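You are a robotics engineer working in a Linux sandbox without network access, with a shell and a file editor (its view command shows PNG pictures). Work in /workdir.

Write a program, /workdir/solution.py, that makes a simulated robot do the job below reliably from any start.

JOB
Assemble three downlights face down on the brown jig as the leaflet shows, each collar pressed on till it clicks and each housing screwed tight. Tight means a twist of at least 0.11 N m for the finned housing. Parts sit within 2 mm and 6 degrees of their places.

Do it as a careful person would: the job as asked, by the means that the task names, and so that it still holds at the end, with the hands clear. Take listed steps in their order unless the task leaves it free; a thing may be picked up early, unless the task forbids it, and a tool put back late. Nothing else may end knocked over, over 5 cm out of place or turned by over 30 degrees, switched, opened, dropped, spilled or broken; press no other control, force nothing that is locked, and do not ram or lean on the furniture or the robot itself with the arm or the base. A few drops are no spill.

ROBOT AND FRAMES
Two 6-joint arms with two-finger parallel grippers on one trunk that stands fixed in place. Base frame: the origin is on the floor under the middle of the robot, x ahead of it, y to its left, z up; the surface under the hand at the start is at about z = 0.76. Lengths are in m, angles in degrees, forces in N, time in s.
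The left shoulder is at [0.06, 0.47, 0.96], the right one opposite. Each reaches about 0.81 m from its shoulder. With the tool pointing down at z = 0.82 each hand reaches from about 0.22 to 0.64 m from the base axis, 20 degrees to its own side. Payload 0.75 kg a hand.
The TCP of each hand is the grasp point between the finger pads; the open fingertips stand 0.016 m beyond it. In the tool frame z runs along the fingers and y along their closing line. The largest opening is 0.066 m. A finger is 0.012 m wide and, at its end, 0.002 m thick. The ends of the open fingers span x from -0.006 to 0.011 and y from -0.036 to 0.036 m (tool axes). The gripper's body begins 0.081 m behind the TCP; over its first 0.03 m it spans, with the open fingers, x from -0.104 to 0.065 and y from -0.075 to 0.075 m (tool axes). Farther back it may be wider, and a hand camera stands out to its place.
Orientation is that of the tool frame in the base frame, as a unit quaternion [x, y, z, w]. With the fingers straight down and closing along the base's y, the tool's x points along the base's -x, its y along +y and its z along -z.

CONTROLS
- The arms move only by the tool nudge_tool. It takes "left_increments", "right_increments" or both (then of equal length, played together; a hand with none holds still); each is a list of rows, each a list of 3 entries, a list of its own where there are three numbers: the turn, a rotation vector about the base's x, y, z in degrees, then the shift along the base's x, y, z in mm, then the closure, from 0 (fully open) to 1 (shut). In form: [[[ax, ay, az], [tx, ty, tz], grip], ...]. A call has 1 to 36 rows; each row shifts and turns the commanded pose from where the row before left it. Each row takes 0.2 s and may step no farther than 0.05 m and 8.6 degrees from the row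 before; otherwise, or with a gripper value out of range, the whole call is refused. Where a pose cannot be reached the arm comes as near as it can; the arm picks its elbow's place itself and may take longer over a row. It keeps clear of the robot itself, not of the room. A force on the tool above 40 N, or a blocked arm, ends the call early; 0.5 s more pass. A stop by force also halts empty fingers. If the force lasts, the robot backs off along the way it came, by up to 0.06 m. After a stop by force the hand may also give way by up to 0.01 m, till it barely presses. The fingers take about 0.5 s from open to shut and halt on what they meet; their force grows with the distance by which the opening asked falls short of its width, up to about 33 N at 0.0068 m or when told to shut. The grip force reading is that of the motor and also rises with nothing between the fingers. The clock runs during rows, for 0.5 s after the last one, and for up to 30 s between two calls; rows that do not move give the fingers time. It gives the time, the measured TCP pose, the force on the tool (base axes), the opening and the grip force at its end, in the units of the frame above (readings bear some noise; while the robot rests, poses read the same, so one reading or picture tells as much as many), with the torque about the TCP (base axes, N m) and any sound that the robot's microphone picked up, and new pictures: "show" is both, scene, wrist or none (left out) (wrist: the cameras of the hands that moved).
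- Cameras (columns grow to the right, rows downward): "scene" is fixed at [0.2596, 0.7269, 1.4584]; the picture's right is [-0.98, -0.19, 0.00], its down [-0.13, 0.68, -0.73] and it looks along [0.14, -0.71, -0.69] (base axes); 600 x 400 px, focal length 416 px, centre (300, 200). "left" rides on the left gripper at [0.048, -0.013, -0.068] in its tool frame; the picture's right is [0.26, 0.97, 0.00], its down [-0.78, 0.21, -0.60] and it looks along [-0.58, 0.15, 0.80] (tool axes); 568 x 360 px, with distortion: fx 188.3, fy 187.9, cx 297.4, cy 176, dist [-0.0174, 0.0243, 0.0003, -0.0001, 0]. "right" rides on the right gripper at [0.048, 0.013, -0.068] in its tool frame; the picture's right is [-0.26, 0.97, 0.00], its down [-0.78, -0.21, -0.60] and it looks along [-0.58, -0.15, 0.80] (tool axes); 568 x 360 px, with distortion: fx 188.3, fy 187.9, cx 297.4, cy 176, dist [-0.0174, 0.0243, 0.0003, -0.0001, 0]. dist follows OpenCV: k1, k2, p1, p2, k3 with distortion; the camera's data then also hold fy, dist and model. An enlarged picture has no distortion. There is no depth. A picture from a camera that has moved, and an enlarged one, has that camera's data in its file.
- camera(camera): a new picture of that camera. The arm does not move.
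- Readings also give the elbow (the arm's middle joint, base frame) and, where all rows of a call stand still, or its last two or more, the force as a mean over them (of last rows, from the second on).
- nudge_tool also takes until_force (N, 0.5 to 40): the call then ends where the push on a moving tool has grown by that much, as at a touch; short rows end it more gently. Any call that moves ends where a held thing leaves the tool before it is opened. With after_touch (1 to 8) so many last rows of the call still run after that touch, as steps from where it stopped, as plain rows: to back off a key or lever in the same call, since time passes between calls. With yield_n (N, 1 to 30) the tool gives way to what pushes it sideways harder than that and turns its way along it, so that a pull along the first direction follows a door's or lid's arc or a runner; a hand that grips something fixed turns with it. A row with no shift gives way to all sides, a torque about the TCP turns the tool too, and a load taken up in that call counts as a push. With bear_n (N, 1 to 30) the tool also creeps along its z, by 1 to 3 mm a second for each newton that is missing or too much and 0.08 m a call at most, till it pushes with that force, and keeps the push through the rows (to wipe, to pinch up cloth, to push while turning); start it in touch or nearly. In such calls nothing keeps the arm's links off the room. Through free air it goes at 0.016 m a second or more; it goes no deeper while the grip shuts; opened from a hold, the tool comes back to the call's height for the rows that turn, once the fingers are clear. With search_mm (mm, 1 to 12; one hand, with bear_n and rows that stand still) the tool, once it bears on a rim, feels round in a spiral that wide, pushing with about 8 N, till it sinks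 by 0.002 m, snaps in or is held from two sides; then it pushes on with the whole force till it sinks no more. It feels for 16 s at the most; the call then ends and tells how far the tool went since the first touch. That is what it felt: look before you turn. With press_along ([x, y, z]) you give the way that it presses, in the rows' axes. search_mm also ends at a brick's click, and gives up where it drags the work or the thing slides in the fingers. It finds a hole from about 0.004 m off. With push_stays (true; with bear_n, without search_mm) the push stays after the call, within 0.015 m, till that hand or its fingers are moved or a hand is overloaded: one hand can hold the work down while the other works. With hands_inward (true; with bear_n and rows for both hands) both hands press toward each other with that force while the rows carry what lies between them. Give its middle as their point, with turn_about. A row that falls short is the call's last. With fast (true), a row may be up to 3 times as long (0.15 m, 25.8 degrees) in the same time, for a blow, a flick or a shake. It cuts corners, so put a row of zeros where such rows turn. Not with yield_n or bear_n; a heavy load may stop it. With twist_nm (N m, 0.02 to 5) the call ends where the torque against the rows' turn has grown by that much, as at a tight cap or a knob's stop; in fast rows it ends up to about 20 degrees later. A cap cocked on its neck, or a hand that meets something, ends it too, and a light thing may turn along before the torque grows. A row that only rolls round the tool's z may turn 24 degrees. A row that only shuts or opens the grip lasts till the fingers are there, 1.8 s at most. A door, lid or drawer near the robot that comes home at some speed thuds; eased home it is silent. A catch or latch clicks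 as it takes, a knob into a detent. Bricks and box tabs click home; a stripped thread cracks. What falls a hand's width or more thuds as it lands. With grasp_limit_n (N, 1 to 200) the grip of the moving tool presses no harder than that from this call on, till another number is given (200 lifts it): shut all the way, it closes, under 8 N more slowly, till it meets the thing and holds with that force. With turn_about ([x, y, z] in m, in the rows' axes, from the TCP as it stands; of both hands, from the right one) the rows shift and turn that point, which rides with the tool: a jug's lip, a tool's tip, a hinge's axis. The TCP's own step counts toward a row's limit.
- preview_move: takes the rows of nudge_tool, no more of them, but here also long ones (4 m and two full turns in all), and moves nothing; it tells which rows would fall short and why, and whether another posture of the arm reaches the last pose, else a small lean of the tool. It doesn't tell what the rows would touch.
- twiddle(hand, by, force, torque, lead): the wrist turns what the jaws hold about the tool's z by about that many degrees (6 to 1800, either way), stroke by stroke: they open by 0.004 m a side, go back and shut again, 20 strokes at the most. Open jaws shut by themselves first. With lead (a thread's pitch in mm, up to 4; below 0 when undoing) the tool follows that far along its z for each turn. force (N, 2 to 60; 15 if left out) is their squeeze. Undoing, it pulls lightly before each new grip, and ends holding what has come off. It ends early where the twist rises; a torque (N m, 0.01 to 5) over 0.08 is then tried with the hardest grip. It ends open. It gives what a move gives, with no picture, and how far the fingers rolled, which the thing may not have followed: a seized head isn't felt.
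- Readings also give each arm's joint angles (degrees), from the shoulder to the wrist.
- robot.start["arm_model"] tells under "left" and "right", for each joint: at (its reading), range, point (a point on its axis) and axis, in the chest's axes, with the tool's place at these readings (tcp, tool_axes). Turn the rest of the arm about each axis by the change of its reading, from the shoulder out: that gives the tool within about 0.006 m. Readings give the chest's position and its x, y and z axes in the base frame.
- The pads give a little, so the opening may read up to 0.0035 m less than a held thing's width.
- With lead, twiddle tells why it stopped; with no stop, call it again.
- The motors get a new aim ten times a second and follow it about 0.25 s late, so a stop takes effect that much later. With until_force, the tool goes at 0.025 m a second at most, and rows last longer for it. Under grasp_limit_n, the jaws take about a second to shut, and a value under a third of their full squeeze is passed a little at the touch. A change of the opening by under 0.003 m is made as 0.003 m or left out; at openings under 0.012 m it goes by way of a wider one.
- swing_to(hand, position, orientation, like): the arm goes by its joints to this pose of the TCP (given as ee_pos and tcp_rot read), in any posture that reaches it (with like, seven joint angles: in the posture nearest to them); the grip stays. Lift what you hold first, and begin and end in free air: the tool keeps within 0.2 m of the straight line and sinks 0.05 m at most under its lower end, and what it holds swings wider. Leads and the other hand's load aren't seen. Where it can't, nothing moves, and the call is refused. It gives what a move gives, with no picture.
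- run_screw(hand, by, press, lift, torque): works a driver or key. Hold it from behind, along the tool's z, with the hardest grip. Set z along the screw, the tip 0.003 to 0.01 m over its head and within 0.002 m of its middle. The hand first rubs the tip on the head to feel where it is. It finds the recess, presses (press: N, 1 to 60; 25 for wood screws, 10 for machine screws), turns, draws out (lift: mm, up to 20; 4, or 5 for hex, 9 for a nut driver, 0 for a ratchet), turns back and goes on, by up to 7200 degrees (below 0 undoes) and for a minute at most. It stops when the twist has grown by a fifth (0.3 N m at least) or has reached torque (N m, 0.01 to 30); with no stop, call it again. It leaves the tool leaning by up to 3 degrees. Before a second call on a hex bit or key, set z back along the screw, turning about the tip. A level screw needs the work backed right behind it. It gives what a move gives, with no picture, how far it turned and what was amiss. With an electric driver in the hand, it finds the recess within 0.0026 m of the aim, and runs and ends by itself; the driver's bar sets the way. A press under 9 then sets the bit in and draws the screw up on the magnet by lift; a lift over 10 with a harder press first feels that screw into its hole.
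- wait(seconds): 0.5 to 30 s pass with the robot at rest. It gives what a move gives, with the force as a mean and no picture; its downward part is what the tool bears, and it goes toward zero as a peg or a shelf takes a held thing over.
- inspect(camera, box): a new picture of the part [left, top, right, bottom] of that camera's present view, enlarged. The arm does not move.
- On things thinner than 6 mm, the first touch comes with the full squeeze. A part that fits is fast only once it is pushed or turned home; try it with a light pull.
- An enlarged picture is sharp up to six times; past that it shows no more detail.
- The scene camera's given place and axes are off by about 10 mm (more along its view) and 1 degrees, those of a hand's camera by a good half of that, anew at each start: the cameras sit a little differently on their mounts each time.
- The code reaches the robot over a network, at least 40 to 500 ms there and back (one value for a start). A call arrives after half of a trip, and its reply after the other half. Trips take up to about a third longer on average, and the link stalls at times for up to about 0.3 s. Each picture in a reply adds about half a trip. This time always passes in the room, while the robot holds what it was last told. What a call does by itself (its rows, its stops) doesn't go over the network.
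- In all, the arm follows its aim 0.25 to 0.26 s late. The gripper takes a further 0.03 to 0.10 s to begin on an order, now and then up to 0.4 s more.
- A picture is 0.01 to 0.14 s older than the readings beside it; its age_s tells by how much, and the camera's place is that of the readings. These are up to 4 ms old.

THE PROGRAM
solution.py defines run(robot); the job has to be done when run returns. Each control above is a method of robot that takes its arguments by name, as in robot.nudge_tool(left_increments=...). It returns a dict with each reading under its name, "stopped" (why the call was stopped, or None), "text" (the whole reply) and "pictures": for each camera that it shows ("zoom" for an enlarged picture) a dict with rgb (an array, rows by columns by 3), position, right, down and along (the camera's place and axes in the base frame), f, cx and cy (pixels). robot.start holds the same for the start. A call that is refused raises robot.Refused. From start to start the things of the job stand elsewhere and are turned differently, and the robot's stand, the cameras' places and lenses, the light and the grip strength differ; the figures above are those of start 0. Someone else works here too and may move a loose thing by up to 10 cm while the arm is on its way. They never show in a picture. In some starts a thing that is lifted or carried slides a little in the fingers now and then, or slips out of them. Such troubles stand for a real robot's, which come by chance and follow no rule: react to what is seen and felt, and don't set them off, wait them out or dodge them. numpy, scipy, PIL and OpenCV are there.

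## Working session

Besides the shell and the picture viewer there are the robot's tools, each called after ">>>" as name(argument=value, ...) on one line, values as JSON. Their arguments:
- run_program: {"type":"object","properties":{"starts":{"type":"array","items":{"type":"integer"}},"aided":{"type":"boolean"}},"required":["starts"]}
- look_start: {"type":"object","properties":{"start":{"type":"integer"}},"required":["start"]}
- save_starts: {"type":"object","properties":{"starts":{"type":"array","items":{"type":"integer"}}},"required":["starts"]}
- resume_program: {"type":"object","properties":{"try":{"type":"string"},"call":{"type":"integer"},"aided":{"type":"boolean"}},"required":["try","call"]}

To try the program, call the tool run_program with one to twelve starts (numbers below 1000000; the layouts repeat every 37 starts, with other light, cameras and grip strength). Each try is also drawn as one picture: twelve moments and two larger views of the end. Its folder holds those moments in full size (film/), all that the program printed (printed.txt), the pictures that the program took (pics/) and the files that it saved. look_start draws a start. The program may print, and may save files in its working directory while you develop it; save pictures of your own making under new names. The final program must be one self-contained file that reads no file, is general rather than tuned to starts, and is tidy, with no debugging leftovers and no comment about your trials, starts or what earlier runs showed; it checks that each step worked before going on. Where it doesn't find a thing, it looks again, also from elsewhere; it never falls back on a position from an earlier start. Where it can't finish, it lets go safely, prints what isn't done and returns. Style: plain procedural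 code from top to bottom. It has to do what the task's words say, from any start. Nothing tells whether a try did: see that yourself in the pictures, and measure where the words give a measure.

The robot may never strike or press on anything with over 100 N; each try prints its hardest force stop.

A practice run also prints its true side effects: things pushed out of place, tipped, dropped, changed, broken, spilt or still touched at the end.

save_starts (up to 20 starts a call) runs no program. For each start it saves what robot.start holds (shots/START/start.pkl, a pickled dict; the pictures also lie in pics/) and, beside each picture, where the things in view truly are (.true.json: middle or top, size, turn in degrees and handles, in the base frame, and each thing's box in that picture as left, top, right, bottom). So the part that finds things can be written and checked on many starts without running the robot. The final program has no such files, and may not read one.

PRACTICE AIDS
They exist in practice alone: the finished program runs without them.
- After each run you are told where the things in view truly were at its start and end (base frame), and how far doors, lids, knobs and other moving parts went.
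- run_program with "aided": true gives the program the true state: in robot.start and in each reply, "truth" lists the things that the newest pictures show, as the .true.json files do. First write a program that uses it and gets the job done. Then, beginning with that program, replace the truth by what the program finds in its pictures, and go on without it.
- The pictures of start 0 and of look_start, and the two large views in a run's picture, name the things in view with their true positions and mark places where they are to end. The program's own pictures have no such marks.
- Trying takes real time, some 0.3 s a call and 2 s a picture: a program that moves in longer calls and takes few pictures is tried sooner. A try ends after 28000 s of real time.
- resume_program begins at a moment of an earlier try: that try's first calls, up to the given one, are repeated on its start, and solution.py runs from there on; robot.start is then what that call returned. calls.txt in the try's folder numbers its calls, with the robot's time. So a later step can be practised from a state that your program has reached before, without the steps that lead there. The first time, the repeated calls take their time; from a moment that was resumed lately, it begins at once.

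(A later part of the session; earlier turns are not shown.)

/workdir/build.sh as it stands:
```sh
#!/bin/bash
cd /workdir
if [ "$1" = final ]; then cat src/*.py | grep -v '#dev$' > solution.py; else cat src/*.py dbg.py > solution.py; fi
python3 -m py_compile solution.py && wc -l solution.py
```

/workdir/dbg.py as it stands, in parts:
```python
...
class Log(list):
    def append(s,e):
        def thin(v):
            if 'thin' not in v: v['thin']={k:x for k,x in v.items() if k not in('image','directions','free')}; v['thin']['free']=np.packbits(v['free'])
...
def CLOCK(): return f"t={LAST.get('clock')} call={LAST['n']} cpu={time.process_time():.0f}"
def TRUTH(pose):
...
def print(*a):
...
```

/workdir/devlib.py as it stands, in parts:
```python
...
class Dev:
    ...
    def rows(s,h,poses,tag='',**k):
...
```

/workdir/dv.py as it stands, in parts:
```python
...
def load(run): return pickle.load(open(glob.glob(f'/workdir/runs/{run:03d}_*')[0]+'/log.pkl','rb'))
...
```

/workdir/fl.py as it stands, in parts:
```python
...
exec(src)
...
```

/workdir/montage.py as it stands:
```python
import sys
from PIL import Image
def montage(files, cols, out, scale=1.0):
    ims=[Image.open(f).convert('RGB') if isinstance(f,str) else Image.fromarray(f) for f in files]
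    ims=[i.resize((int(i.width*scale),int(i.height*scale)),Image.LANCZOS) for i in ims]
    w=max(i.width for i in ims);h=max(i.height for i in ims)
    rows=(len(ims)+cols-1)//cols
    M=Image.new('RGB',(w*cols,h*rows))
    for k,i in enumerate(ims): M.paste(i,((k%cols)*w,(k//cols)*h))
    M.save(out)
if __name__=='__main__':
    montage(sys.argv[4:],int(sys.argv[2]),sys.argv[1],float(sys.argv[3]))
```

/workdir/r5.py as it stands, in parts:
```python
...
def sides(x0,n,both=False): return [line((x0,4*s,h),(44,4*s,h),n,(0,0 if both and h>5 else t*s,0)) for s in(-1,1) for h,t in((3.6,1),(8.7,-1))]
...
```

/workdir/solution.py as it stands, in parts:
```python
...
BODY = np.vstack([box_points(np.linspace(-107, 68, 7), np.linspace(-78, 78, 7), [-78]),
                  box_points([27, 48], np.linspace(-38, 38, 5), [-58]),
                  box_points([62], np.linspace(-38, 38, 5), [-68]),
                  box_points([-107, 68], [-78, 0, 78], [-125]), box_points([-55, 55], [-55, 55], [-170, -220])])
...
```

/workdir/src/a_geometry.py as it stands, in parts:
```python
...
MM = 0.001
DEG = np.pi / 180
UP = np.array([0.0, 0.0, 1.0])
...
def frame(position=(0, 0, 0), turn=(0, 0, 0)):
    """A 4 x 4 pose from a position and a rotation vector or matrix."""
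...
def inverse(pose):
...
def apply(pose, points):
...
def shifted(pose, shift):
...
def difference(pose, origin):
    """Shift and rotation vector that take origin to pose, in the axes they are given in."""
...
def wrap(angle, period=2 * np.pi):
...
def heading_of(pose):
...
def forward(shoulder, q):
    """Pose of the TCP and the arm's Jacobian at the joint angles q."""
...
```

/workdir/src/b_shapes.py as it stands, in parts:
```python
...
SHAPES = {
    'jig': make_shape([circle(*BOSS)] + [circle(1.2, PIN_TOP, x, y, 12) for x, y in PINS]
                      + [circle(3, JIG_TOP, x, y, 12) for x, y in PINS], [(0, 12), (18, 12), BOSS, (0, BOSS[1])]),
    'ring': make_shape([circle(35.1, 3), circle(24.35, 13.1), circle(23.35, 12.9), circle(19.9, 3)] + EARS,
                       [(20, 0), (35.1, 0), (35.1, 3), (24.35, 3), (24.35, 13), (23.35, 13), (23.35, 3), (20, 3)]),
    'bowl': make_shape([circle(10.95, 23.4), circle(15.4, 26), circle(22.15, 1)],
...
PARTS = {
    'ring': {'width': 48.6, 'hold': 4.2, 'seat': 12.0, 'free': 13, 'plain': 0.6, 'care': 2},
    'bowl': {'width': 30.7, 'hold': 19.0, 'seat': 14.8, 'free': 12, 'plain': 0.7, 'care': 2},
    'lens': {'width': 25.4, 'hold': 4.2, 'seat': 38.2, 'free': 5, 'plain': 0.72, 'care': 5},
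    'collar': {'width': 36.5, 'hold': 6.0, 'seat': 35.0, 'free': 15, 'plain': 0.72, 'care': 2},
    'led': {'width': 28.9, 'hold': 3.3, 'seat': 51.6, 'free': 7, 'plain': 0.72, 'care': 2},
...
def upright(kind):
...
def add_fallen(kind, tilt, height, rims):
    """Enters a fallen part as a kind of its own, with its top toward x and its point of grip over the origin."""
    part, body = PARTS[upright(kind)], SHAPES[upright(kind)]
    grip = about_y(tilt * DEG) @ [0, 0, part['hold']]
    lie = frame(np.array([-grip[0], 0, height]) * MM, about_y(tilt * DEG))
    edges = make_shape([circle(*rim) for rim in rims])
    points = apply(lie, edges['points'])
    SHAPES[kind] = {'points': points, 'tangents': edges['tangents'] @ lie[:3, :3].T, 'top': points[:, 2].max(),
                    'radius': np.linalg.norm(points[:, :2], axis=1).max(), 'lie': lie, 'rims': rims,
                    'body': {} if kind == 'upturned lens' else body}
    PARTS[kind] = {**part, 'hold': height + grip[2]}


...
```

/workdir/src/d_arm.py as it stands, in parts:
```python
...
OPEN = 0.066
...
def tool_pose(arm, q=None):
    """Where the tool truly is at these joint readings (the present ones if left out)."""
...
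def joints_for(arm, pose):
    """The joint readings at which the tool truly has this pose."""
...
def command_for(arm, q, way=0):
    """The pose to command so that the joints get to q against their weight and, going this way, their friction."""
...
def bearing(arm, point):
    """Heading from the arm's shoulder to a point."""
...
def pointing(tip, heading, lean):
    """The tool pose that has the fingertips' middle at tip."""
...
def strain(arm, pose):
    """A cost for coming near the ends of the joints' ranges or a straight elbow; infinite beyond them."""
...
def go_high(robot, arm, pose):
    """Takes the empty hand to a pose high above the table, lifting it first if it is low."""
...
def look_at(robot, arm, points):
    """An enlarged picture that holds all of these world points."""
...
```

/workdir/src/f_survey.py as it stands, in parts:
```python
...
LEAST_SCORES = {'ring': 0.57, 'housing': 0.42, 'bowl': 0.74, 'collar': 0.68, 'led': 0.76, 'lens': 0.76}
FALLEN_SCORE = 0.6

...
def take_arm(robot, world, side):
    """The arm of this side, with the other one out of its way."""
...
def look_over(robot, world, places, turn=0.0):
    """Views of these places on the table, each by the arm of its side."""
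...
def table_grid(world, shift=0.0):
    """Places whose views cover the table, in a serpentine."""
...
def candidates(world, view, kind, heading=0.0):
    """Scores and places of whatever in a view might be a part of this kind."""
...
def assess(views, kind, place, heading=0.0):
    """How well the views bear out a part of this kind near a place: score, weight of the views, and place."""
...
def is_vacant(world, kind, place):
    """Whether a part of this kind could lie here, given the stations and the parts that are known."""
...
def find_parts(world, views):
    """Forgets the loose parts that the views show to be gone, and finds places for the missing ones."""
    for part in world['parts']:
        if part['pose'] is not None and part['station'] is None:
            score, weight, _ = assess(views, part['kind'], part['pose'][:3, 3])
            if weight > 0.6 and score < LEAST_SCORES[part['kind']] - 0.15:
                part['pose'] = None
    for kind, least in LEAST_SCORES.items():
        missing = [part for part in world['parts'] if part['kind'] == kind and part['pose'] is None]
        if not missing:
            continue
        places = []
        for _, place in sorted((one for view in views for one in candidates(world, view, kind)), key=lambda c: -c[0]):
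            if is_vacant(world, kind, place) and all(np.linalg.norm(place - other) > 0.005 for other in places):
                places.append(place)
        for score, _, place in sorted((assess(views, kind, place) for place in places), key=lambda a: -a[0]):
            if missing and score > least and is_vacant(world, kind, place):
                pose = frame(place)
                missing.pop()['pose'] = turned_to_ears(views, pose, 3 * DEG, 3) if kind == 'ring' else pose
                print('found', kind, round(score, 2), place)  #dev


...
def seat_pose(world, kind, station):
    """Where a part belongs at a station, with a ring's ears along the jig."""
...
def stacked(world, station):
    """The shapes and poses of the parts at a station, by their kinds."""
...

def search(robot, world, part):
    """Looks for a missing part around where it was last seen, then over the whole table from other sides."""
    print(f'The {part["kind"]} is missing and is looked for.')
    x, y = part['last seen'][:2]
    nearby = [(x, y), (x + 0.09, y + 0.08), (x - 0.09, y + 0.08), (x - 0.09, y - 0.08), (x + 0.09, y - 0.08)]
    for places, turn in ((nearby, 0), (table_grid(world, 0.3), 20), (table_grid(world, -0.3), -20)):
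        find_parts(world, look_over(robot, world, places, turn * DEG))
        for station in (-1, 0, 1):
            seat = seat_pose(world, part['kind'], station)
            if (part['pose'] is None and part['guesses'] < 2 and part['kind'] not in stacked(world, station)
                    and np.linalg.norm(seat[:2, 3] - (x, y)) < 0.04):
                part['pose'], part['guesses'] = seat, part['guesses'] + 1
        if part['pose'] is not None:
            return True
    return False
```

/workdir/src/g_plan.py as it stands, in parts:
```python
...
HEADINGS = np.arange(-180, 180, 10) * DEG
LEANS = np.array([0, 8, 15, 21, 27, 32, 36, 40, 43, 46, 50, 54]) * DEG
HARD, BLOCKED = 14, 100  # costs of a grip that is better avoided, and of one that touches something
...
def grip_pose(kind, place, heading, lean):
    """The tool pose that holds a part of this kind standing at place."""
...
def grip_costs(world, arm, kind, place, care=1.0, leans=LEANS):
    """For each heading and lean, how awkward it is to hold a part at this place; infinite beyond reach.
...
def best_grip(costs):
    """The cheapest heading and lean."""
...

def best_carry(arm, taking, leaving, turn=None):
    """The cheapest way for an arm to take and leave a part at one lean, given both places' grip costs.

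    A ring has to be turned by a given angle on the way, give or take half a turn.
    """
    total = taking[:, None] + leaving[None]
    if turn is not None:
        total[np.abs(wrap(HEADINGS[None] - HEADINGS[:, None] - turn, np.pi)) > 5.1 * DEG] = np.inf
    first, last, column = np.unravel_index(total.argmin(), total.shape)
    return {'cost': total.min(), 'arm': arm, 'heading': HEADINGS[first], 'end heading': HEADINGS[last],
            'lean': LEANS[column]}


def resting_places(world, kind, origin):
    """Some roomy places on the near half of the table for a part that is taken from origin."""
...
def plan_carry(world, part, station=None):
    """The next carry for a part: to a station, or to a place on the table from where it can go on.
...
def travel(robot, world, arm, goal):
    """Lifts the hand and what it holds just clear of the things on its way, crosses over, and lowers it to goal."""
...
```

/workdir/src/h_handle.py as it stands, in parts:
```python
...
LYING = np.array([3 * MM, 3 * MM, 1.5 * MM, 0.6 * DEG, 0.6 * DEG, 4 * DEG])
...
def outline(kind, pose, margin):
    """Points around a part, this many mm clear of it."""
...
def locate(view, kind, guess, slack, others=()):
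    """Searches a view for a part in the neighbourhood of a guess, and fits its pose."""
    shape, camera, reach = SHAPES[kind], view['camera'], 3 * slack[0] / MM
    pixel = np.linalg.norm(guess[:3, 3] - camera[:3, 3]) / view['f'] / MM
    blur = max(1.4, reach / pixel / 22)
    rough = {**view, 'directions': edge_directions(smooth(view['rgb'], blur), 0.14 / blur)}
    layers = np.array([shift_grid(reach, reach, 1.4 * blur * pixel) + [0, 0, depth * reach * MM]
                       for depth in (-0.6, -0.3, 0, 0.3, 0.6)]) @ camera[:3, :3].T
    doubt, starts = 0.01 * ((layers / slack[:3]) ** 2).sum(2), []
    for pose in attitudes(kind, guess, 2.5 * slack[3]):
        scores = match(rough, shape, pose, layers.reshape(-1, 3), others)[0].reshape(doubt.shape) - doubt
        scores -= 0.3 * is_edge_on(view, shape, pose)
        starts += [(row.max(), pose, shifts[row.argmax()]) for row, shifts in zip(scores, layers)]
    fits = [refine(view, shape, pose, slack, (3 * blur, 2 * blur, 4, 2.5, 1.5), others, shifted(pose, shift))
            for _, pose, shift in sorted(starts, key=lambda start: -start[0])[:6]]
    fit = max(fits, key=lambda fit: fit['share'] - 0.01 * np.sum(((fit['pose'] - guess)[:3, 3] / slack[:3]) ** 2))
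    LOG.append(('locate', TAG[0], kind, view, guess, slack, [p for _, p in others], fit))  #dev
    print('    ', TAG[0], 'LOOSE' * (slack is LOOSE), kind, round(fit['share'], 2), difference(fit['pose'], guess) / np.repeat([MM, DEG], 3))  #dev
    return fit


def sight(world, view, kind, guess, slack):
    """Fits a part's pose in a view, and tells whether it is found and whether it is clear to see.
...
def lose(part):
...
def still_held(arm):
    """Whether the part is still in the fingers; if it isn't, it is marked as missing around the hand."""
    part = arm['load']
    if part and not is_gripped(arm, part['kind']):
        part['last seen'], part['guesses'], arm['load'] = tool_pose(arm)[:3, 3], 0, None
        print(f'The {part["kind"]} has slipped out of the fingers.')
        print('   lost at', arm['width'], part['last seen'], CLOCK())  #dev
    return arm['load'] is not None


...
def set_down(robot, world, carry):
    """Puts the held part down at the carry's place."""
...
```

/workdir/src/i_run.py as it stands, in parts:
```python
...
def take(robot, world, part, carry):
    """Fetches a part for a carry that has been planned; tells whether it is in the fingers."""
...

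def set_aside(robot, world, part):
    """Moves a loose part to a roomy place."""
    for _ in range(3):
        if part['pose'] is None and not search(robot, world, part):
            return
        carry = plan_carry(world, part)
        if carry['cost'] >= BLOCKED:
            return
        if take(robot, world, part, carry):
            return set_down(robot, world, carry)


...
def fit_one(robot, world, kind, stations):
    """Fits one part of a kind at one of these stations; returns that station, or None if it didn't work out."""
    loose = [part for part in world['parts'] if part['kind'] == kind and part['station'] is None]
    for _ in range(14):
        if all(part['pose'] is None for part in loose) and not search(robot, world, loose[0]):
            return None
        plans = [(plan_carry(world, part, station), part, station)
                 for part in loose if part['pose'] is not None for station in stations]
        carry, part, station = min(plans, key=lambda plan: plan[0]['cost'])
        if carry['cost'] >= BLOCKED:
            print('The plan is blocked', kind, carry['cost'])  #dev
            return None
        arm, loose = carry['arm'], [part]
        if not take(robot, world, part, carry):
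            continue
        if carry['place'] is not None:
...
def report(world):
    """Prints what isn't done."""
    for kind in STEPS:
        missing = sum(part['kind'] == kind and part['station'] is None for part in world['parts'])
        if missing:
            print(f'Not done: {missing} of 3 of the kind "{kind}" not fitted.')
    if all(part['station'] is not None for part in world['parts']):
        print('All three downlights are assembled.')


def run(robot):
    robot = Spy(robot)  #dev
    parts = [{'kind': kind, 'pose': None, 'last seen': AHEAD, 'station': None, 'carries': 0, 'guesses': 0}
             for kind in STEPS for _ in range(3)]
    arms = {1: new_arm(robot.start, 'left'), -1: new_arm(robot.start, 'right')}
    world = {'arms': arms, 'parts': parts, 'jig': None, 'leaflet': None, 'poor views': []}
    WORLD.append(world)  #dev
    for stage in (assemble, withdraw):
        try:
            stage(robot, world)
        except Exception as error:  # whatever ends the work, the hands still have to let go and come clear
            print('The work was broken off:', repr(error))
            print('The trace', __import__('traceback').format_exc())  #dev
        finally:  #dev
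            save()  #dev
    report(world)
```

```bash
cd /workdir && python3 - <<'E'
def sub(f,a,b,n=1):
    s=open(f).read(); assert s.count(a)>=1,(f,a); open(f,'w').write(s.replace(a,b,n))
f='src/f_survey.py'
sub(f,'''def search(robot, world, part):
    """Looks for a missing part around where it was last seen, then over the whole table from other sides."""
    print(f'The {part["kind"]} is missing and is looked for.')
    x, y = part['last seen'][:2]
    nearby = [(x, y), (x + 0.09, y + 0.08), (x - 0.09, y + 0.08), (x - 0.09, y - 0.08), (x + 0.09, y - 0.08)]
    for places, turn in ((nearby, 0), (table_grid(world, 0.3), 20), (table_grid(world, -0.3), -20)):
        find_parts(world, look_over(robot, world, places, turn * DEG))
        for station in (-1, 0, 1):
            seat = seat_pose(world, part['kind'], station)
            if (part['pose'] is None and part['guesses'] < 2 and part['kind'] not in stacked(world, station)
                    and np.linalg.norm(seat[:2, 3] - (x, y)) < 0.04):
                part['pose'], part['guesses'] = seat, part['guesses'] + 1
        if part['pose'] is not None:
            return True
    return False
''','''def search_rounds(world, part):
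    """Places to look at, and from which side: around where a part was last seen, then twice the whole table."""
    x, y = part['last seen'][:2]
    nearby = [(x, y), (x + 0.09, y + 0.08), (x - 0.09, y + 0.08), (x - 0.09, y - 0.08), (x + 0.09, y - 0.08)]
    return (nearby, 0), (table_grid(world, 0.3), 20 * DEG), (table_grid(world, -0.3), -20 * DEG)


def guess_seat(world, part):
    """The free seat, if there is one, that a missing part may lie on. It is offered twice at most."""
    kind = upright(part['kind'])
    for station in (-1, 0, 1):
        seat = seat_pose(world, kind, station)
        if (part['guesses'] < 2 and kind not in stacked(world, station)
                and np.linalg.norm(seat[:2, 3] - part['last seen'][:2]) < 0.04):
            part['guesses'] += 1
            return seat
    return None


def search(robot, world, part):
    """Looks for a missing part that stands upright; tells whether it is found."""
    print(f'The {part["kind"]} is missing and is looked for.')
    for places, turn in search_rounds(world, part):
        find_parts(world, look_over(robot, world, places, turn))
        if part['pose'] is None:
            part['pose'] = guess_seat(world, part)
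        if part['pose'] is not None:
            return True
    return False
''')
sub(f,"""        if part['pose'] is not None and part['station'] is None:
            score""","""        if part['pose'] is not None and part['station'] is None and not part['fallen']:
            score""")
sub(f,"""if part['kind'] == kind and part['pose'] is None]""","""if part['kind'] == kind and part['pose'] is None]""")
sub(f,"FALLEN_SCORE = 0.6","FALLEN_SCORE = 0.5")
sub('src/b_shapes.py',"PARTS[kind] = {**part, 'hold': height + grip[2]}","PARTS[kind] = {**part, 'hold': height + grip[2], 'plain': 0.65}")
f='src/h_handle.py'
sub(f,"""        part['last seen'], part['guesses'], arm['load'] = tool_pose(arm)[:3, 3], 0, None
""","""        part['last seen'], part['guesses'], part['fallen'], arm['load'] = tool_pose(arm)[:3, 3], 0, True, None
""")
sub(f,"it is marked as missing around the hand","it is marked as fallen around the hand")
open('src/hh_fallen.py','w').write('''# ---------------------------------------------------------------- finding and righting a part that has fallen

STRAY = np.array([8 * MM, 8 * MM, 1.5 * MM, 0.6 * DEG, 0.6 * DEG, 8 * DEG])
STEEP, BACKWARD = [50 * DEG], [-40 * DEG]  # the leans between which a hand tips a part by a quarter turn


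def is_toppled(kind):
    return kind.startswith('toppled')


def ways_to_lie(part):
    """The kinds that a part may be after a fall, each with the headings that look different."""
    kinds = [kind for kind in PARTS if upright(kind) == upright(part['kind'])]
    return [(kind, HEADINGS if is_toppled(kind) else [0.0]) for kind in kinds]


def leads(world, views, part):
    """The few places where the views best bear out a fallen part, whichever way it lies."""
    found, places = [], []
    for kind, headings in ways_to_lie(part):
        for heading in headings:
            for _, place in (one for view in views for one in candidates(world, view, kind, heading)):
                if is_vacant(world, upright(kind), place):
                    score, weight, place = assess(views, kind, place, heading)
                    found.append((score * weight / (weight + 0.3) - 0.1 * is_toppled(kind), place))
    for score, place in sorted(found, key=lambda one: -one[0]):
        if score > 0.3 and all(np.linalg.norm(place - other) > 0.025 for other in places):
            print('   lead', round(score, 2), place / MM)  #dev
            places.append(place)
    return places[:3]


def look_around(robot, world, kind, place):
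    """Two close views, from different sides, of a place where a part of this kind may lie any way up."""
    over = place + (2 * SHAPES[kind]['radius'] + (20 - PARTS[kind]['hold']) * MM) * UP
    options = {side: grip_costs(world, arm, kind, over) for side, arm in world['arms'].items()}
    side = min(options, key=lambda side: options[side].min())
    arm, costs, views = take_arm(robot, world, side), options[side], []
    arm['opening'] = OPEN
    while len(views) < 2 and costs.min() < BLOCKED:
        heading, lean = best_grip(costs)
        travel(robot, world, arm, grip_pose(kind, over, heading, lean))
        views.append(look_at(robot, arm, outline(kind, frame(place), 25)))
        costs[np.abs(wrap(HEADINGS - heading)) < 55 * DEG] += HARD
    return views


def examine(robot, world, part, place):
    """Looks closely whether a fallen part lies near a place, and notes which way up; tells whether it is there."""
    TAG[0] = 'examine'  #dev
    views, best = look_around(robot, world, upright(part['kind']), place), 0.0
    part['pose'] = None
    for kind, headings in ways_to_lie(part) if views else []:
        guesses = [locate(view, kind, frame(place, heading * UP), STRAY) for view in views for heading in headings]
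        guess = max(guesses, key=lambda fit: fit['share'])['pose']
        fits = sorted((sight(world, view, kind, guess, LYING) for view in views), key=lambda fit: -fit['share'])
        share = np.mean([fit['share'] for fit in fits])
        print('   way', kind, np.array([fit['share'] for fit in fits]), fits[0]['pose'][:3, 3] / MM, round(heading_of(guess) / DEG), TRUTH(guess))  #dev
        if fits[0]['clear'] and fits[-1]['found'] and share > best:
            best, part['kind'], part['pose'] = share, kind, fits[0]['pose']
    LOG.append(('examine', part['kind'], place, [{k: x for k, x in v.items() if k not in ('image', 'directions')} for v in views], TRUTH(frame(place))))  #dev
    return part['pose'] is not None


def find_fallen(robot, world, part):
    """Looks for a part that has fallen; tells whether it is found."""
    print(f'The fallen {upright(part["kind"])} is looked for.')
    for places, turn in search_rounds(world, part):
        if any(examine(robot, world, part, place) for place in leads(world, look_over(robot, world, places, turn), part)):
            return True
        seat = guess_seat(world, part)
        if seat is not None and examine(robot, world, part, seat[:3, 3]):
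            return True
    return False


def tipping_costs(world, kind, place):
    """For each heading of a part at this place, what the grip for its next quarter turn costs."""
    if kind in STEPS:
        return np.zeros(len(HEADINGS))
    leans = BACKWARD if is_toppled(kind) else STEEP
    costs = np.min([grip_costs(world, arm, kind, place, 0, leans)[:, 0] for arm in world['arms'].values()], 0)
    return costs if is_toppled(kind) else np.full(len(HEADINGS), costs.min())


def plan_righting(world, part):
    """The next carry for a fallen part: one that tips it a quarter turn, or one to a place where that is easier.

    Each way names the kind that it leaves, the leans at both ends, and by how many half turns the part's heading
    differs from the hand's.
    """
    kind, origin, carries = part['kind'], part['pose'][:3, 3], [{'cost': np.inf}]
    ways = ([(upright(kind), BACKWARD, STEEP, 0), (kind, LEANS, LEANS, 0), (kind, LEANS, LEANS, 1)] if is_toppled(kind)
            else [('toppled ' + upright(kind), STEEP, BACKWARD, 1), (kind, LEANS, LEANS, 0)])
    rest = {**world, 'parts': [other for other in world['parts'] if other is not part]}
    for then, first, last, halves in ways:
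        askew = wrap(heading_of(part['pose']) + halves * np.pi - HEADINGS) * is_toppled(kind)
        for place in resting_places(rest, kind, origin):
            onward = np.roll(tipping_costs(rest, then, place), halves * len(HEADINGS) // 2) + 6 * (then == kind)
            for arm in world['arms'].values():
                taking = grip_costs(world, arm, kind, origin, 0.2, first)
                taking[np.abs(askew) > 5.1 * DEG] = np.inf
                carry = best_carry(arm, taking, grip_costs(rest, arm, then, place, 0.2, last) + onward[:, None], leans=first)
                heading = carry['heading'] + askew[HEADINGS == carry['heading']][0]
                carries.append({**carry, 'heading': heading, 'place': place, 'then': then})
    return min(carries, key=lambda carry: carry['cost'])


''')
sub('src/g_plan.py',"def best_carry(arm, taking, leaving, turn=None):","def best_carry(arm, taking, leaving, turn=None, leans=LEANS):")
sub('src/g_plan.py',"'lean': LEANS[column]}\n\n\ndef resting","'lean': leans[column]}\n\n\ndef resting")
f='src/i_run.py'
sub(f,'''def set_aside(robot, world, part):
    """Moves a loose part to a roomy place."""
    for _ in range(3):
        if part['pose'] is None and not search(robot, world, part):
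            return
        carry = plan_carry(world, part)
        if carry['cost'] >= BLOCKED:
            return
        if take(robot, world, part, carry):
            return set_down(robot, world, carry)
''','''def set_upright(robot, world, part):
    """Finds a fallen part and tips it, a quarter turn at a time, till it is seen to stand the right way up."""
    for _ in range(10):
        if part['pose'] is None and not find_fallen(robot, world, part):
            return
        if part['kind'] in STEPS:
            part['fallen'] = False
            return
        print(f'The {part["kind"]} is being set upright.')
        carry, lie = plan_righting(world, part), SHAPES[part['kind']]['lie']
        if carry['cost'] >= BLOCKED:
            return
        if not is_toppled(part['kind']):
            part['pose'] = part['pose'] @ frame(turn=(carry['heading'] + np.pi - heading_of(part['pose'])) * UP)
        if take(robot, world, part, carry):
            arm, part['kind'] = carry['arm'], carry['then']
            arm['held'] = arm['held'] @ lie @ inverse(SHAPES[part['kind']].get('lie', np.eye(4)))
            set_down(robot, world, carry)
            if part['kind'] in STEPS and part['pose'] is not None:
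                part['last seen'] = part['pose'][:3, 3]
                examine(robot, world, part, part['last seen'])


def is_ready(part):
    return part['pose'] is not None and not part['fallen']


def make_ready(robot, world, part):
    """Sees to it that a part's place is known and that it stands upright; tells whether it does."""
    if part['fallen']:
        set_upright(robot, world, part)
    elif part['pose'] is None:
        search(robot, world, part)
    return is_ready(part)


def set_aside(robot, world, part):
    """Moves a loose part to a roomy place."""
    for _ in range(3):
        carry = plan_carry(world, part) if make_ready(robot, world, part) else None
        if carry is None or carry['cost'] >= BLOCKED:
            return
        if take(robot, world, part, carry):
            set_down(robot, world, carry)
            if is_ready(part):
                return
''')
sub(f,"""    loose = [part for part in world['parts'] if part['kind'] == kind and part['station'] is None]
    for _ in range(14):
        if all(part['pose'] is None for part in loose) and not search(robot, world, loose[0]):
            return None
        plans = [(plan_carry(world, part, station), part, station)
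                 for part in loose if part['pose'] is not None for station in stations]""","""    loose = [part for part in world['parts'] if upright(part['kind']) == kind and part['station'] is None]
    for _ in range(14):
        if not any(is_ready(part) for part in loose) and not make_ready(robot, world, loose[0]):
            return None
        plans = [(plan_carry(world, part, station), part, station)
                 for part in loose if is_ready(part) for station in stations]""")
sub(f,"missing = sum(part['kind'] == kind and","missing = sum(upright(part['kind']) == kind and")
sub(f,"""'station': None, 'carries': 0, 'guesses': 0}
             for kind in STEPS for _ in range(3)]""","""'station': None, 'fallen': False, 'carries': 0,
              'guesses': 0} for kind in STEPS for _ in range(3)]""")
sub('src/f_survey.py',"""        missing = [part for part in world['parts'] if part['kind'] == kind and part['pose'] is None]
""","""        missing = [part for part in world['parts']
                   if part['kind'] == kind and part['pose'] is None and not part['fallen']]
""")
sub('src/h_handle.py',"    print('    ', TAG[0], 'LOOSE'","    if slack[0] < 7 * MM: print('    ', TAG[0], 'LOOSE'")
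sub('src/h_handle.py',"    LOG.append(('locate'","    if slack[0] < 7 * MM: LOG.append(('locate'")
E
ls src; cat > exp.py <<'E'
NAME={'ring':'trim','bowl':'small bowl','lens':'spot','collar':'small collar','led':'led','housing':'finned'}
def without(world,part): return {**world,'parts':[p for p in world['parts'] if p is not part]}
def topple(robot,world,kind,skip=()):
    """lays a part of this kind on its side by the program's own means, run backward"""
    best={'cost':np.inf}; side='toppled '+kind
    for part in [p for p in world['parts'] if p['kind']==kind and not any(p is s for s in skip)]:
        w=without(world,part)
        for arm in world['arms'].values():
            take_c=grip_costs(world,arm,kind,part['pose'][:3,3],0,STEEP)[:,0]
            if take_c.min()>=best['cost']: continue
            for place in resting_places(w,side,part['pose'][:3,3]):
                lv=grip_costs(w,arm,side,place,0,BACKWARD)[:,0]; c=take_c.min()+lv.min()+20*(place[0]<0.29)
                if c<best['cost']: best={'cost':c,'arm':arm,'heading':HEADINGS[take_c.argmin()],'end heading':HEADINGS[lv.argmin()],'lean':50*DEG,'place':place,'part':part}
    part,arm=best['part'],best['arm']
    part['pose']=frame(part['pose'][:3,3],best['heading']*UP)
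    if not take(robot,world,part,best): return None
    part['kind']=side; arm['held']=arm['held']@inverse(SHAPES[side]['lie'])
    set_down(robot,world,best); part['fallen']=True
    return part
def verdict(robot,world,part,what):
    if part['pose'] is not None:
        look_over(robot,world,[part['pose'][:2,3]])
    print('The verdict',what,part['kind'],'ready' if is_ready(part) else 'NOT READY',part['pose'] is not None and TRUTH(part['pose']),CLOCK())
def experiment(robot,world):
    if 'preview' in TESTS:
        arm=world['arms'][-1]; here=tool_pose(arm,None)
        goal=forward(arm['shoulder'],joints_for(arm,grip_pose('toppled collar',np.array([0.26,-0.06,0.76]),110*DEG,-40*DEG)))[0]
        d=difference(goal,arm['aim']); print('The preview',robot.preview_move(right_increments=[[(d[3:]/DEG).tolist(),(d[:3]/MM).tolist(),0]])['text'][:600])
    for test in TESTS:
        if test=='preview': continue
        kind,how=test.split()
        part=topple(robot,world,kind)
        if part is None or part['pose'] is None: print('The toppling failed',kind); continue
        if how=='lost': lose(part)
        if how=='reversed':
            lie=SHAPES[part['kind']]['lie']; mid=frame(apply(lie,SHAPES[kind]['top']/2*UP)*[1,1,0])
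            part['pose']=part['pose']@mid@frame(turn=np.pi*UP)@inverse(mid)
        make_ready(robot,world,part); verdict(robot,world,part,test)
E
python3 mkexp.py exp.py w1015.pkl "TESTS=('preview','lens reversed','led reversed','housing lost','collar lost')"
```

```text
a_geometry.py
b_shapes.py
c_vision.py
d_arm.py
e_calibration.py
f_survey.py
g_plan.py
h_handle.py
hh_fallen.py
i_run.py
```

>>> resume_program(try="060_start1015", call=93, aided=true)

```text
start 1015: the program ran to its end; ended at 1953 s after 585 calls; force stops 0; side effects: none; picture: runs/061_start1015/film.png
truly, at the start (base frame, m): trim ring middle [0.287, 0.285, 0.766], turned -2.0 degrees; small bowl middle [0.277, 0.446, 0.773], turned -34.0 degrees; led module middle [0.356, 0.001, 0.765], turned -42.0 degrees; trim ring middle [0.408, 0.257, 0.766], turned -103.0 degrees; small bowl middle [0.417, 0.363, 0.773], turned -85.0 degrees; led module middle [0.311, -0.447, 0.765], turned 128.0 degrees; trim ring middle [0.545, 0.23, 0.766], turned 89.0 degrees; small bowl middle [0.429, 0.435, 0.773], turned 77.0 degrees; spot lens middle [0.266, 0.152, 0.765], turned -67.0 degrees; led module middle [0.402, -0.354, 0.765], turned 43.0 degrees; small collar middle [0.303, -0.32, 0.771], turned 126.0 degrees; finned housing middle [0.291, -0.208, 0.791], turned -145.0 degrees; small collar middle [0.367, -0.289, 0.771], turned -174.0 degrees; finned housing middle [0.586, -0.266, 0.791], turned -126.0 degrees; small collar middle [0.506, -0.259, 0.771], turned -4.0 degrees; finned housing middle [0.702, -0.298, 0.791], turned 42.0 degrees
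truly, at the end (base frame, m): trim ring middle [0.287, 0.285, 0.766], turned -2.0 degrees; small bowl middle [0.277, 0.446, 0.773], turned -34.0 degrees; spot lens middle [0.262, -0.041, 0.765], turned 172.0 degrees; led module middle [0.26, 0.046, 0.775], turned 151.0 degrees; trim ring middle [0.408, 0.257, 0.766], turned -103.0 degrees; small bowl middle [0.417, 0.363, 0.773], turned -85.0 degrees; spot lens middle [0.538, 0.038, 0.765], turned -80.0 degrees; led module middle [0.311, -0.447, 0.765], turned 128.0 degrees; trim ring middle [0.545, 0.23, 0.766], turned 89.0 degrees; small bowl middle [0.429, 0.435, 0.773], turned 77.0 degrees; spot lens middle [0.266, 0.152, 0.765], turned -67.0 degrees; led module middle [0.402, -0.354, 0.765], turned 43.0 degrees; small collar middle [0.303, -0.32, 0.771], turned 126.0 degrees; finned housing middle [0.292, -0.189, 0.791], turned -140.0 degrees; small collar middle [0.367, -0.289, 0.771], turned -174.0 degrees; finned housing middle [0.586, -0.266, 0.791], turned -126.0 degrees
The preview right hand would fall short: row 1 (row 1: the arm would meet the robot's body; short by 0.024 m and 6.0 degrees; no clear posture reaches the last pose from here; it does with the tool turned by [14.0, 6.0, 1.0] degrees about the base axes)
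The toppled lens is being set upright.
The toppled lens is being set upright.
The grip on the toppled lens has missed.
The fallen lens is looked for.
The toppled lens is being set upright.
The grip on the toppled lens has missed.
The fallen lens is looked for.
The toppled lens is being set upright.
The toppled lens is being set upright.
The verdict lens reversed lens ready len(262,-41,0-10,t0) t=571.9 call=149 cpu=112
The toppled led is being set upright.
The toppled led is being set upright.
The grip on the toppled led has missed.
The fallen led is looked for.
The toppled led is being set upright.
The toppled led is being set upright.
The grip on the toppled led has missed.
The fallen led is looked for.
The toppled led is being set upright.
The grip on the toppled led has missed.
The fallen led is looked for.
The toppled led is being set upright.
The grip on the toppled led has missed.
The fallen led is looked for.
The toppled led is being set upright.
The grip on the toppled led has missed.
The fallen led is looked for.
The toppled led is being set upright.
The grip on the toppled led has missed.
The fallen led is looked for.
The toppled led is being set upright.
The grip on the toppled led has missed.
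The fallen led is looked for.
The toppled led is being set upright.
The grip on the toppled led has missed.
The verdict led reversed toppled led NOT READY False t=1604.6 call=470 cpu=552
The fallen housing is looked for.
The toppled housing is being set upright.
The verdict housing lost housing ready hou(292,-189,0-62,t0,y-140) t=1788.1 call=531 cpu=615
The fallen collar is looked for.
The toppled collar is being set upright.
The verdict collar lost collar ready  t=1952.8 call=585 cpu=685
```

```bash
cd /workdir && cp old/final_b.py solution.py; grep -v 'The preview' runs/061_start1015/dev.txt | grep -v 'examine ' | cut -c1-150 | sed -n '1,62p'; echo ...; grep -v 'examine ' runs/061_start1015/dev.txt | cut -c1-150 | tail -58
```

```text
lens [ 0.34 -0.08  0.76] right 0.7 [ 10. 100.  50.] [ 0.29 -0.09  0.76] t=148.4 call=4 cpu=0
     fetch  lens 0.93 [ 0.17 -1.36 -0.7  -0.03 -0.21  0.  ]
     fetch  lens 0.86 [-0.19 -0.4  -0.02 -0.02  0.   -0.  ]
   width 0.0252 [-1.14  0.65 -0.09 -0.36 -0.04  0.21]
     held  toppled lens 0.82 [-0.03  0.1   0.56 -0.05 -0.01  0.24]
   set down [-0.53 -1.67 -1.85]
The toppled lens is being set upright.
toppled lens [ 0.29 -0.1   0.76] right 7.0 [100.  60.   0.] [0.26 0.04 0.76] t=179.4 call=19 cpu=3
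     fetch  toppled lens 0.66 [-1.66  0.61 -1.02 -0.25 -0.06 -0.02]
     fetch  toppled lens 0.66 [ 0.13  0.03 -0.11 -0.08 -0.01 -0.03]
   width 0.0252 [-0.17  0.77  0.07  0.15  0.05 -0.07]
     held  toppled lens 0.85 [ 0.05  0.17 -1.42 -1.01  0.56  0.  ]
   set down [-0.64 -0.65 -2.05]
The toppled lens is being set upright.
toppled lens [0.26 0.04 0.76] left 3.3 [-120.  -90.  -40.] [0.31 0.07 0.76] t=204.0 call=32 cpu=5
     fetch  toppled lens 0.65 [-0.36  0.46 -0.61 -0.55  0.31 -0.07]
     fetch  toppled lens 0.66 [-0.18  0.06 -0.41 -0.21  0.12 -0.  ]
   miss [ -1.35  -2.44 -48.68]
   miss [ -0.69  -2.86 -49.63]
   miss [ -0.97  -1.44 -49.98]
   miss [ -1.67   0.6  -48.43]
   width 0.0151 [-0.7   0.93 49.35  1.34 -0.45  0.14]
The grip on the toppled lens has missed.
The fallen lens is looked for.
   lead 0.58 [260.38  39.07 760.  ]
   lead 0.38 [204.69 -77.68 760.  ]
   lead 0.37 [198.11  16.07 760.  ]
   lead 0.37 [207.   139.29 760.  ]
   lead 0.35 [197.92 -14.96 760.  ]
   lead 0.34 [207.23  97.79 760.  ]
   lead 0.33 [197.51 -41.1  760.  ]
   lead 0.33 [206.83 166.84 760.  ]
   lead 0.32 [198.52  73.68 760.  ]
   lead 0.3 [462.85 145.73 772.  ]
   POOR view lens 0.15
   POOR view lens 0.11
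   way lens [0.15 0.11] [258.96  38.31 760.07] 0 len(261,48,-6-32,t90)
   way toppled lens [0.71 0.67] [259.84  38.43 757.19] -120 len(261,48,-6-32,t90)
   POOR view upturned lens 0.2
   POOR view upturned lens 0.19
   way upturned lens [0.2  0.19] [260.44  40.41 759.92] 0 len(261,48,-6-32,t90)
The toppled lens is being set upright.
toppled lens [0.26 0.04 0.76] left 3.3 [-120.  -90.  -40.] [0.31 0.07 0.76] t=321.3 call=70 cpu=51
     fetch  toppled lens 0.66 [-0.19  0.59  1.43 -0.49  0.28 -0.09]
     fetch  toppled lens 0.66 [ 0.23  0.06  0.24 -0.14  0.08 -0.05]
   miss [  1.1   -3.25 -48.66]
   miss [  1.    -1.08 -48.72]
   miss [  0.08   0.24 -48.55]
   miss [  0.26  -0.43 -48.57]
   width 0.0151 [ 0.06  0.07 48.12  0.53 -0.74  0.67]
The grip on the toppled lens has missed.
The fallen lens is looked for.
   lead 0.58 [260.44  38.81 760.  ]
   lead 0.38 [205.74 -70.07 760.  ]
   lead 0.37 [197.46 101.8  760.  ]
   lead 0.37 [206.9  144.79 760.  ]
   lead 0.35 [197.85 -10.56 760.  ]
   lead 0.34 [197.38 -39.26 760.  ]
   lead 0.33 [ 195.36 -100.5   760.  ]
   lead 0.33 [419.37 145.73 772.  ]
   lead 0.32 [207.09  34.36 760.  ]
   lead 0.3 [462.31 146.46 772.  ]
...
   miss [ -0.78   1.15 -15.64]
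   miss [ -0.25  -0.3  -15.47]
   miss [ -0.15  -0.52 -16.84]
   width 0.0525 [-0.43  0.28 16.15  0.08 -0.44  0.25]
     held  toppled housing 0.67 [ 0.03 -0.45 -1.22 -0.55  0.39  1.01]
   set down [-3.1  -4.12 10.54]
The fallen housing is looked for.
   lead 0.67 [ 317.45 -144.41  760.  ]
   lead 0.31 [ 366.07 -157.65  760.  ]
   POOR view housing 0.2
   POOR view housing 0.21
   way housing [0.21 0.2 ] [ 317.27 -145.82  759.63] -9 hou(313,-147,-10-66,t92,y-16)
   way toppled housing [0.76 0.75] [ 316.62 -144.36  759.51] 70 hou(313,-147,-10-66,t92,y-16)
   POOR view upturned housing 0.15
   POOR view upturned housing 0.32
   way upturned housing [0.32 0.15] [ 314.37 -140.53  760.3 ] 0 hou(313,-147,-10-66,t92,y-16)
The toppled housing is being set upright.
toppled housing [ 0.32 -0.14  0.76] right 2.8 [ 70.  20. -40.] [ 0.29 -0.2   0.76] t=1711.9 call=508 cpu=599
     fetch  toppled housing 0.83 [-0.04 -0.84 -0.4  -0.07  0.03  0.15]
   settling
     fetch  toppled housing 0.93 [-0.5  -0.29 -0.16  0.01 -0.01 -0.11]
   width 0.0528 [-0.32 -0.92 -1.41 -0.34  0.3  -0.17]
     held  housing 0.87 [-0.82 -0.25  0.48  0.41 -0.14 -4.1 ]
   set down [ 0.92  1.93 19.91]
   way housing [0.99 0.98] [ 292.85 -198.26  759.53] -5 hou(292,-189,0-62,t0,y-140)
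   POOR view toppled housing 0.36
   POOR view toppled housing 0.26
   way toppled housing [0.36 0.26] [ 326.46 -203.82  759.56] -121 hou(292,-189,0-62,t0,y-140)
   POOR view upturned housing 0.42
   POOR view upturned housing 0.38
   way upturned housing [0.42 0.38] [ 292.99 -196.46  758.33] 4 hou(292,-189,0-62,t0,y-140)
The verdict housing lost housing ready hou(292,-189,0-62,t0,y-140) t=1788.1 call=531 cpu=615
collar [ 0.51 -0.27  0.76] right 0.9 [ 60. 110.  50.] [ 0.34 -0.09  0.76] t=1788.1 call=531 cpu=615
     fetch  collar 0.94 [-0.33 -0.1   1.29 -0.07 -0.1  -0.  ]
     fetch  collar 0.92 [-0.08  0.04 -0.04 -0.06  0.07 -0.01]
   width 0.0371 [-0.38 -0.27  0.97  0.23 -0.06 -0.08]
     held  toppled collar 0.68 [-0.1   0.14  1.64  0.12  0.05 -0.03]
   set down [-0.17  1.19 -0.59]
The fallen collar is looked for.
   lead 0.4 [331.   -89.05 760.  ]
   POOR view collar 0.36
   POOR view collar 0.41
   way collar [0.41 0.36] [330.34 -89.39 759.7 ] 0 col(331,-82,-4-43,t90)
   way toppled collar [0.62 0.55] [333.17 -96.65 759.45] 111 col(331,-82,-4-43,t90)
The toppled collar is being set upright.
toppled collar [ 0.33 -0.1   0.76] right 3.4 [111.  30. -40.] [0.34 0.1  0.76] t=1874.9 call=562 cpu=670
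     fetch  toppled collar 0.58 [-0.61  1.21  1.04  0.12  0.04 -2.32]
     fetch LOOSE toppled collar 0.6 [-5.47 -0.36  2.05 -5.04 14.75 -2.34]
     fetch  toppled collar 0.64 [ 0.4  -0.13 -0.09 -0.02 -0.   -0.14]
     fetch LOOSE toppled collar 0.64 [-2.45 -1.12  0.13 -2.76  7.9   0.01]
   width 0.0362 [-0.24  0.04 -1.23 -0.03 -0.05 -0.27]
     held  collar 0.74 [ 0.96  0.59  0.58 -0.14 -0.07 -0.  ]
   set down [ 0.04 -0.38 -1.02]
   way collar [0.94 0.92] [337.47 101.46 759.96] 0 col(337,109,0-23,t0)
   POOR view toppled collar 0.33
   POOR view toppled collar 0.44
   way toppled collar [0.44 0.33] [337.06  98.99 758.35] 70 col(337,109,0-23,t0)
The verdict collar lost collar ready  t=1952.8 call=585 cpu=685
```

```bash
cd /workdir && cp exp.py exp_right.py && cat > exp2.py <<'E'
def experiment(robot,world):
    rng=np.random.default_rng(1); out=[]
    for side in (1,-1):
        arm=take_arm(robot,world,side); go_high(robot,arm,pointing(np.array([0.36,side*0.12,0.9]),bearing(arm,np.array([0.36,side*0.12])),0))
        n=0
        while n<260:
            place=np.array([rng.uniform(0.23,0.40),rng.uniform(-0.25,0.25),0.76]); lean=rng.choice([50,50,-40,-40,-40,43,32,21])*DEG
            kind=rng.choice(['toppled lens','toppled housing'] if lean<0 else ['lens','lens','housing'])
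            turn=rng.uniform(-1,1)*(112 if lean<0 else 88)*DEG; pose=grip_pose(kind,place,bearing(arm,place)+turn,lean)
            if not np.isfinite(strain(arm,pose)): continue
            goal=command_for(arm,joints_for(arm,pose)); up=shifted(goal,0.12*UP); rows=[]; prev=arm['aim']
            for g in (up,goal):
                d=difference(g,prev); rows.append([(d[3:]/DEG).tolist(),(d[:3]/MM).tolist(),0]); prev=g
            text=robot.preview_move(**{arm['name']+'_increments':rows})['text']
            out.append((side,kind,place,turn,lean,pose,goal,text)); n+=1
    pickle.dump(out,open('prev.pkl','wb'))
E
python3 mkexp.py exp2.py w1015.pkl
```

```text
(no output)
```

>>> resume_program(try="060_start1015", call=93)

```text
start 1015: the program ran to its end; ended at 289 s after 527 calls; force stops 0; side effects: none; picture: runs/062_start1015/film.png
truly, at the start (base frame, m): trim ring middle [0.287, 0.285, 0.766], turned -2.0 degrees; small bowl middle [0.277, 0.446, 0.773], turned -34.0 degrees; led module middle [0.356, 0.001, 0.765], turned -42.0 degrees; trim ring middle [0.408, 0.257, 0.766], turned -103.0 degrees; small bowl middle [0.417, 0.363, 0.773], turned -85.0 degrees; led module middle [0.311, -0.447, 0.765], turned 128.0 degrees; trim ring middle [0.545, 0.23, 0.766], turned 89.0 degrees; small bowl middle [0.429, 0.435, 0.773], turned 77.0 degrees; spot lens middle [0.266, 0.152, 0.765], turned -67.0 degrees; led module middle [0.402, -0.354, 0.765], turned 43.0 degrees; small collar middle [0.303, -0.32, 0.771], turned 126.0 degrees; finned housing middle [0.291, -0.208, 0.791], turned -145.0 degrees; small collar middle [0.367, -0.289, 0.771], turned -174.0 degrees; finned housing middle [0.586, -0.266, 0.791], turned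 -126.0 degrees; small collar middle [0.506, -0.259, 0.771], turned -4.0 degrees; finned housing middle [0.702, -0.298, 0.791], turned 42.0 degrees
truly, at the end (base frame, m): trim ring middle [0.287, 0.285, 0.766], turned -2.0 degrees; small bowl middle [0.277, 0.446, 0.773], turned -34.0 degrees; spot lens middle [0.342, -0.076, 0.765], turned 160.0 degrees; led module middle [0.356, 0.001, 0.765], turned -42.0 degrees; trim ring middle [0.408, 0.257, 0.766], turned -103.0 degrees; small bowl middle [0.417, 0.363, 0.773], turned -85.0 degrees; led module middle [0.311, -0.447, 0.765], turned 128.0 degrees; trim ring middle [0.545, 0.23, 0.766], turned 89.0 degrees; small bowl middle [0.429, 0.435, 0.773], turned 77.0 degrees; led module middle [0.402, -0.354, 0.765], turned 43.0 degrees; small collar middle [0.303, -0.32, 0.771], turned 126.0 degrees; finned housing middle [0.291, -0.208, 0.791], turned -145.0 degrees; small collar middle [0.367, -0.289, 0.771], turned -174.0 degrees; finned housing middle [0.586, -0.266, 0.791], turned -126.0 degrees; small collar middle [0.506, -0.259, 0.771], turned -4.0 degrees; finned housing middle [0.702, -0.298, 0.791], turned 42.0 degrees
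```

```bash
cd /workdir && cp old/final_b.py solution.py; cat > fl3.py <<'E'
from fl import *
import re,collections
P=pickle.load(open('runs/062_start1015/prev.pkl','rb'))
print(collections.Counter(re.sub(r'[-\d.]+','#',t[-1])[:90] for t in P).most_common(4))
bad=np.array(["robot's body" in t[-1] and 'row 2' in t[-1] for t in P]); print(bad.sum(),len(bad))
short=np.array([float(m[1]) if (m:=re.search(r'short by ([\d.]+)',t[-1])) else 0 for t in P])
# a sphere (or two) in the tool frame against a box x<X, z<Z
import itertools
res=[]
G=np.array([t[6] for t in P])
def dist(pts,X,Z):
    w=np.einsum('nij,pj->npi',G[:,:3,:3],pts)+G[:,None,:3,3]
    d=np.stack([w[...,0]-X,w[...,2]-Z],-1)
    return (np.linalg.norm(np.maximum(d,0),axis=-1)+np.minimum(d.max(-1),0)).min(1)
def sep(d):
    ths=np.sort(d); err=[((d<=t)!=bad).sum() for t in ths]; k=np.argmin(err); return err[k],ths[k],d[bad].max(),(d[~bad]<d[bad].max()).sum()
for X in np.arange(0.14,0.26,0.01):
  for Z in np.arange(0.72,0.82,0.01):
    res.append((sep(dist(BODY,X,Z)),'BODY',X,Z))
    for x in (-0.04,-0.02,0,0.02):
      for z in (-0.08,-0.1,-0.12,-0.14):
        res.append((sep(dist(np.array([[x,0,z]]),X,Z)),(x,z),X,Z))
res.sort(key=lambda r:r[0][0])
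for r in res[:5]+[r for r in res if r[1]=='BODY'][:3]: print(np.array(r[0])*[1,1e3,1e3,1],r[1],round(r[2],2),round(r[3],2))
for lean in (50,43,32,21,-40):
    s=np.array([abs(t[4]/DEG-lean)<1 for t in P]); print(lean,s.sum(),bad[s].sum(),max([t[2][0] for t,b in zip(P,bad&s) if b],default=0))
E
python3 fl3.py
```

```text
[('every row is in reach', 433), ("left hand would fall short: row # (row #: the arm would meet the robot's body; short by # ", 45), ("right hand would fall short: row # (row #: the arm would meet the robot's body; short by #", 39), ('left hand would fall short: row # (row #: the arm is stretched; short by # m and # degrees', 2)]
84 520
[ 19.   145.13 160.97  42.  ] (-0.02, -0.08) 0.14 0.76
[ 19.   131.32 147.28  42.  ] (-0.02, -0.08) 0.15 0.77
[ 20.   137.92 152.5   38.  ] (-0.02, -0.08) 0.14 0.77
[ 20.   123.79 138.7   38.  ] (-0.02, -0.08) 0.15 0.78
[ 20.   118.37 133.68  43.  ] (-0.02, -0.08) 0.16 0.78
[28.   18.   39.13 52.  ] BODY 0.14 0.81
[30.   18.86 38.23 67.  ] BODY 0.15 0.81
[31.   24.85 48.9  59.  ] BODY 0.14 0.8
50 129 25 0.29891095920242416
43 73 11 0.2898324466271176
32 73 7 0.2801898234626583
21 99 6 0.24816202878278515
-40 146 35 0.3441698977767196
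```

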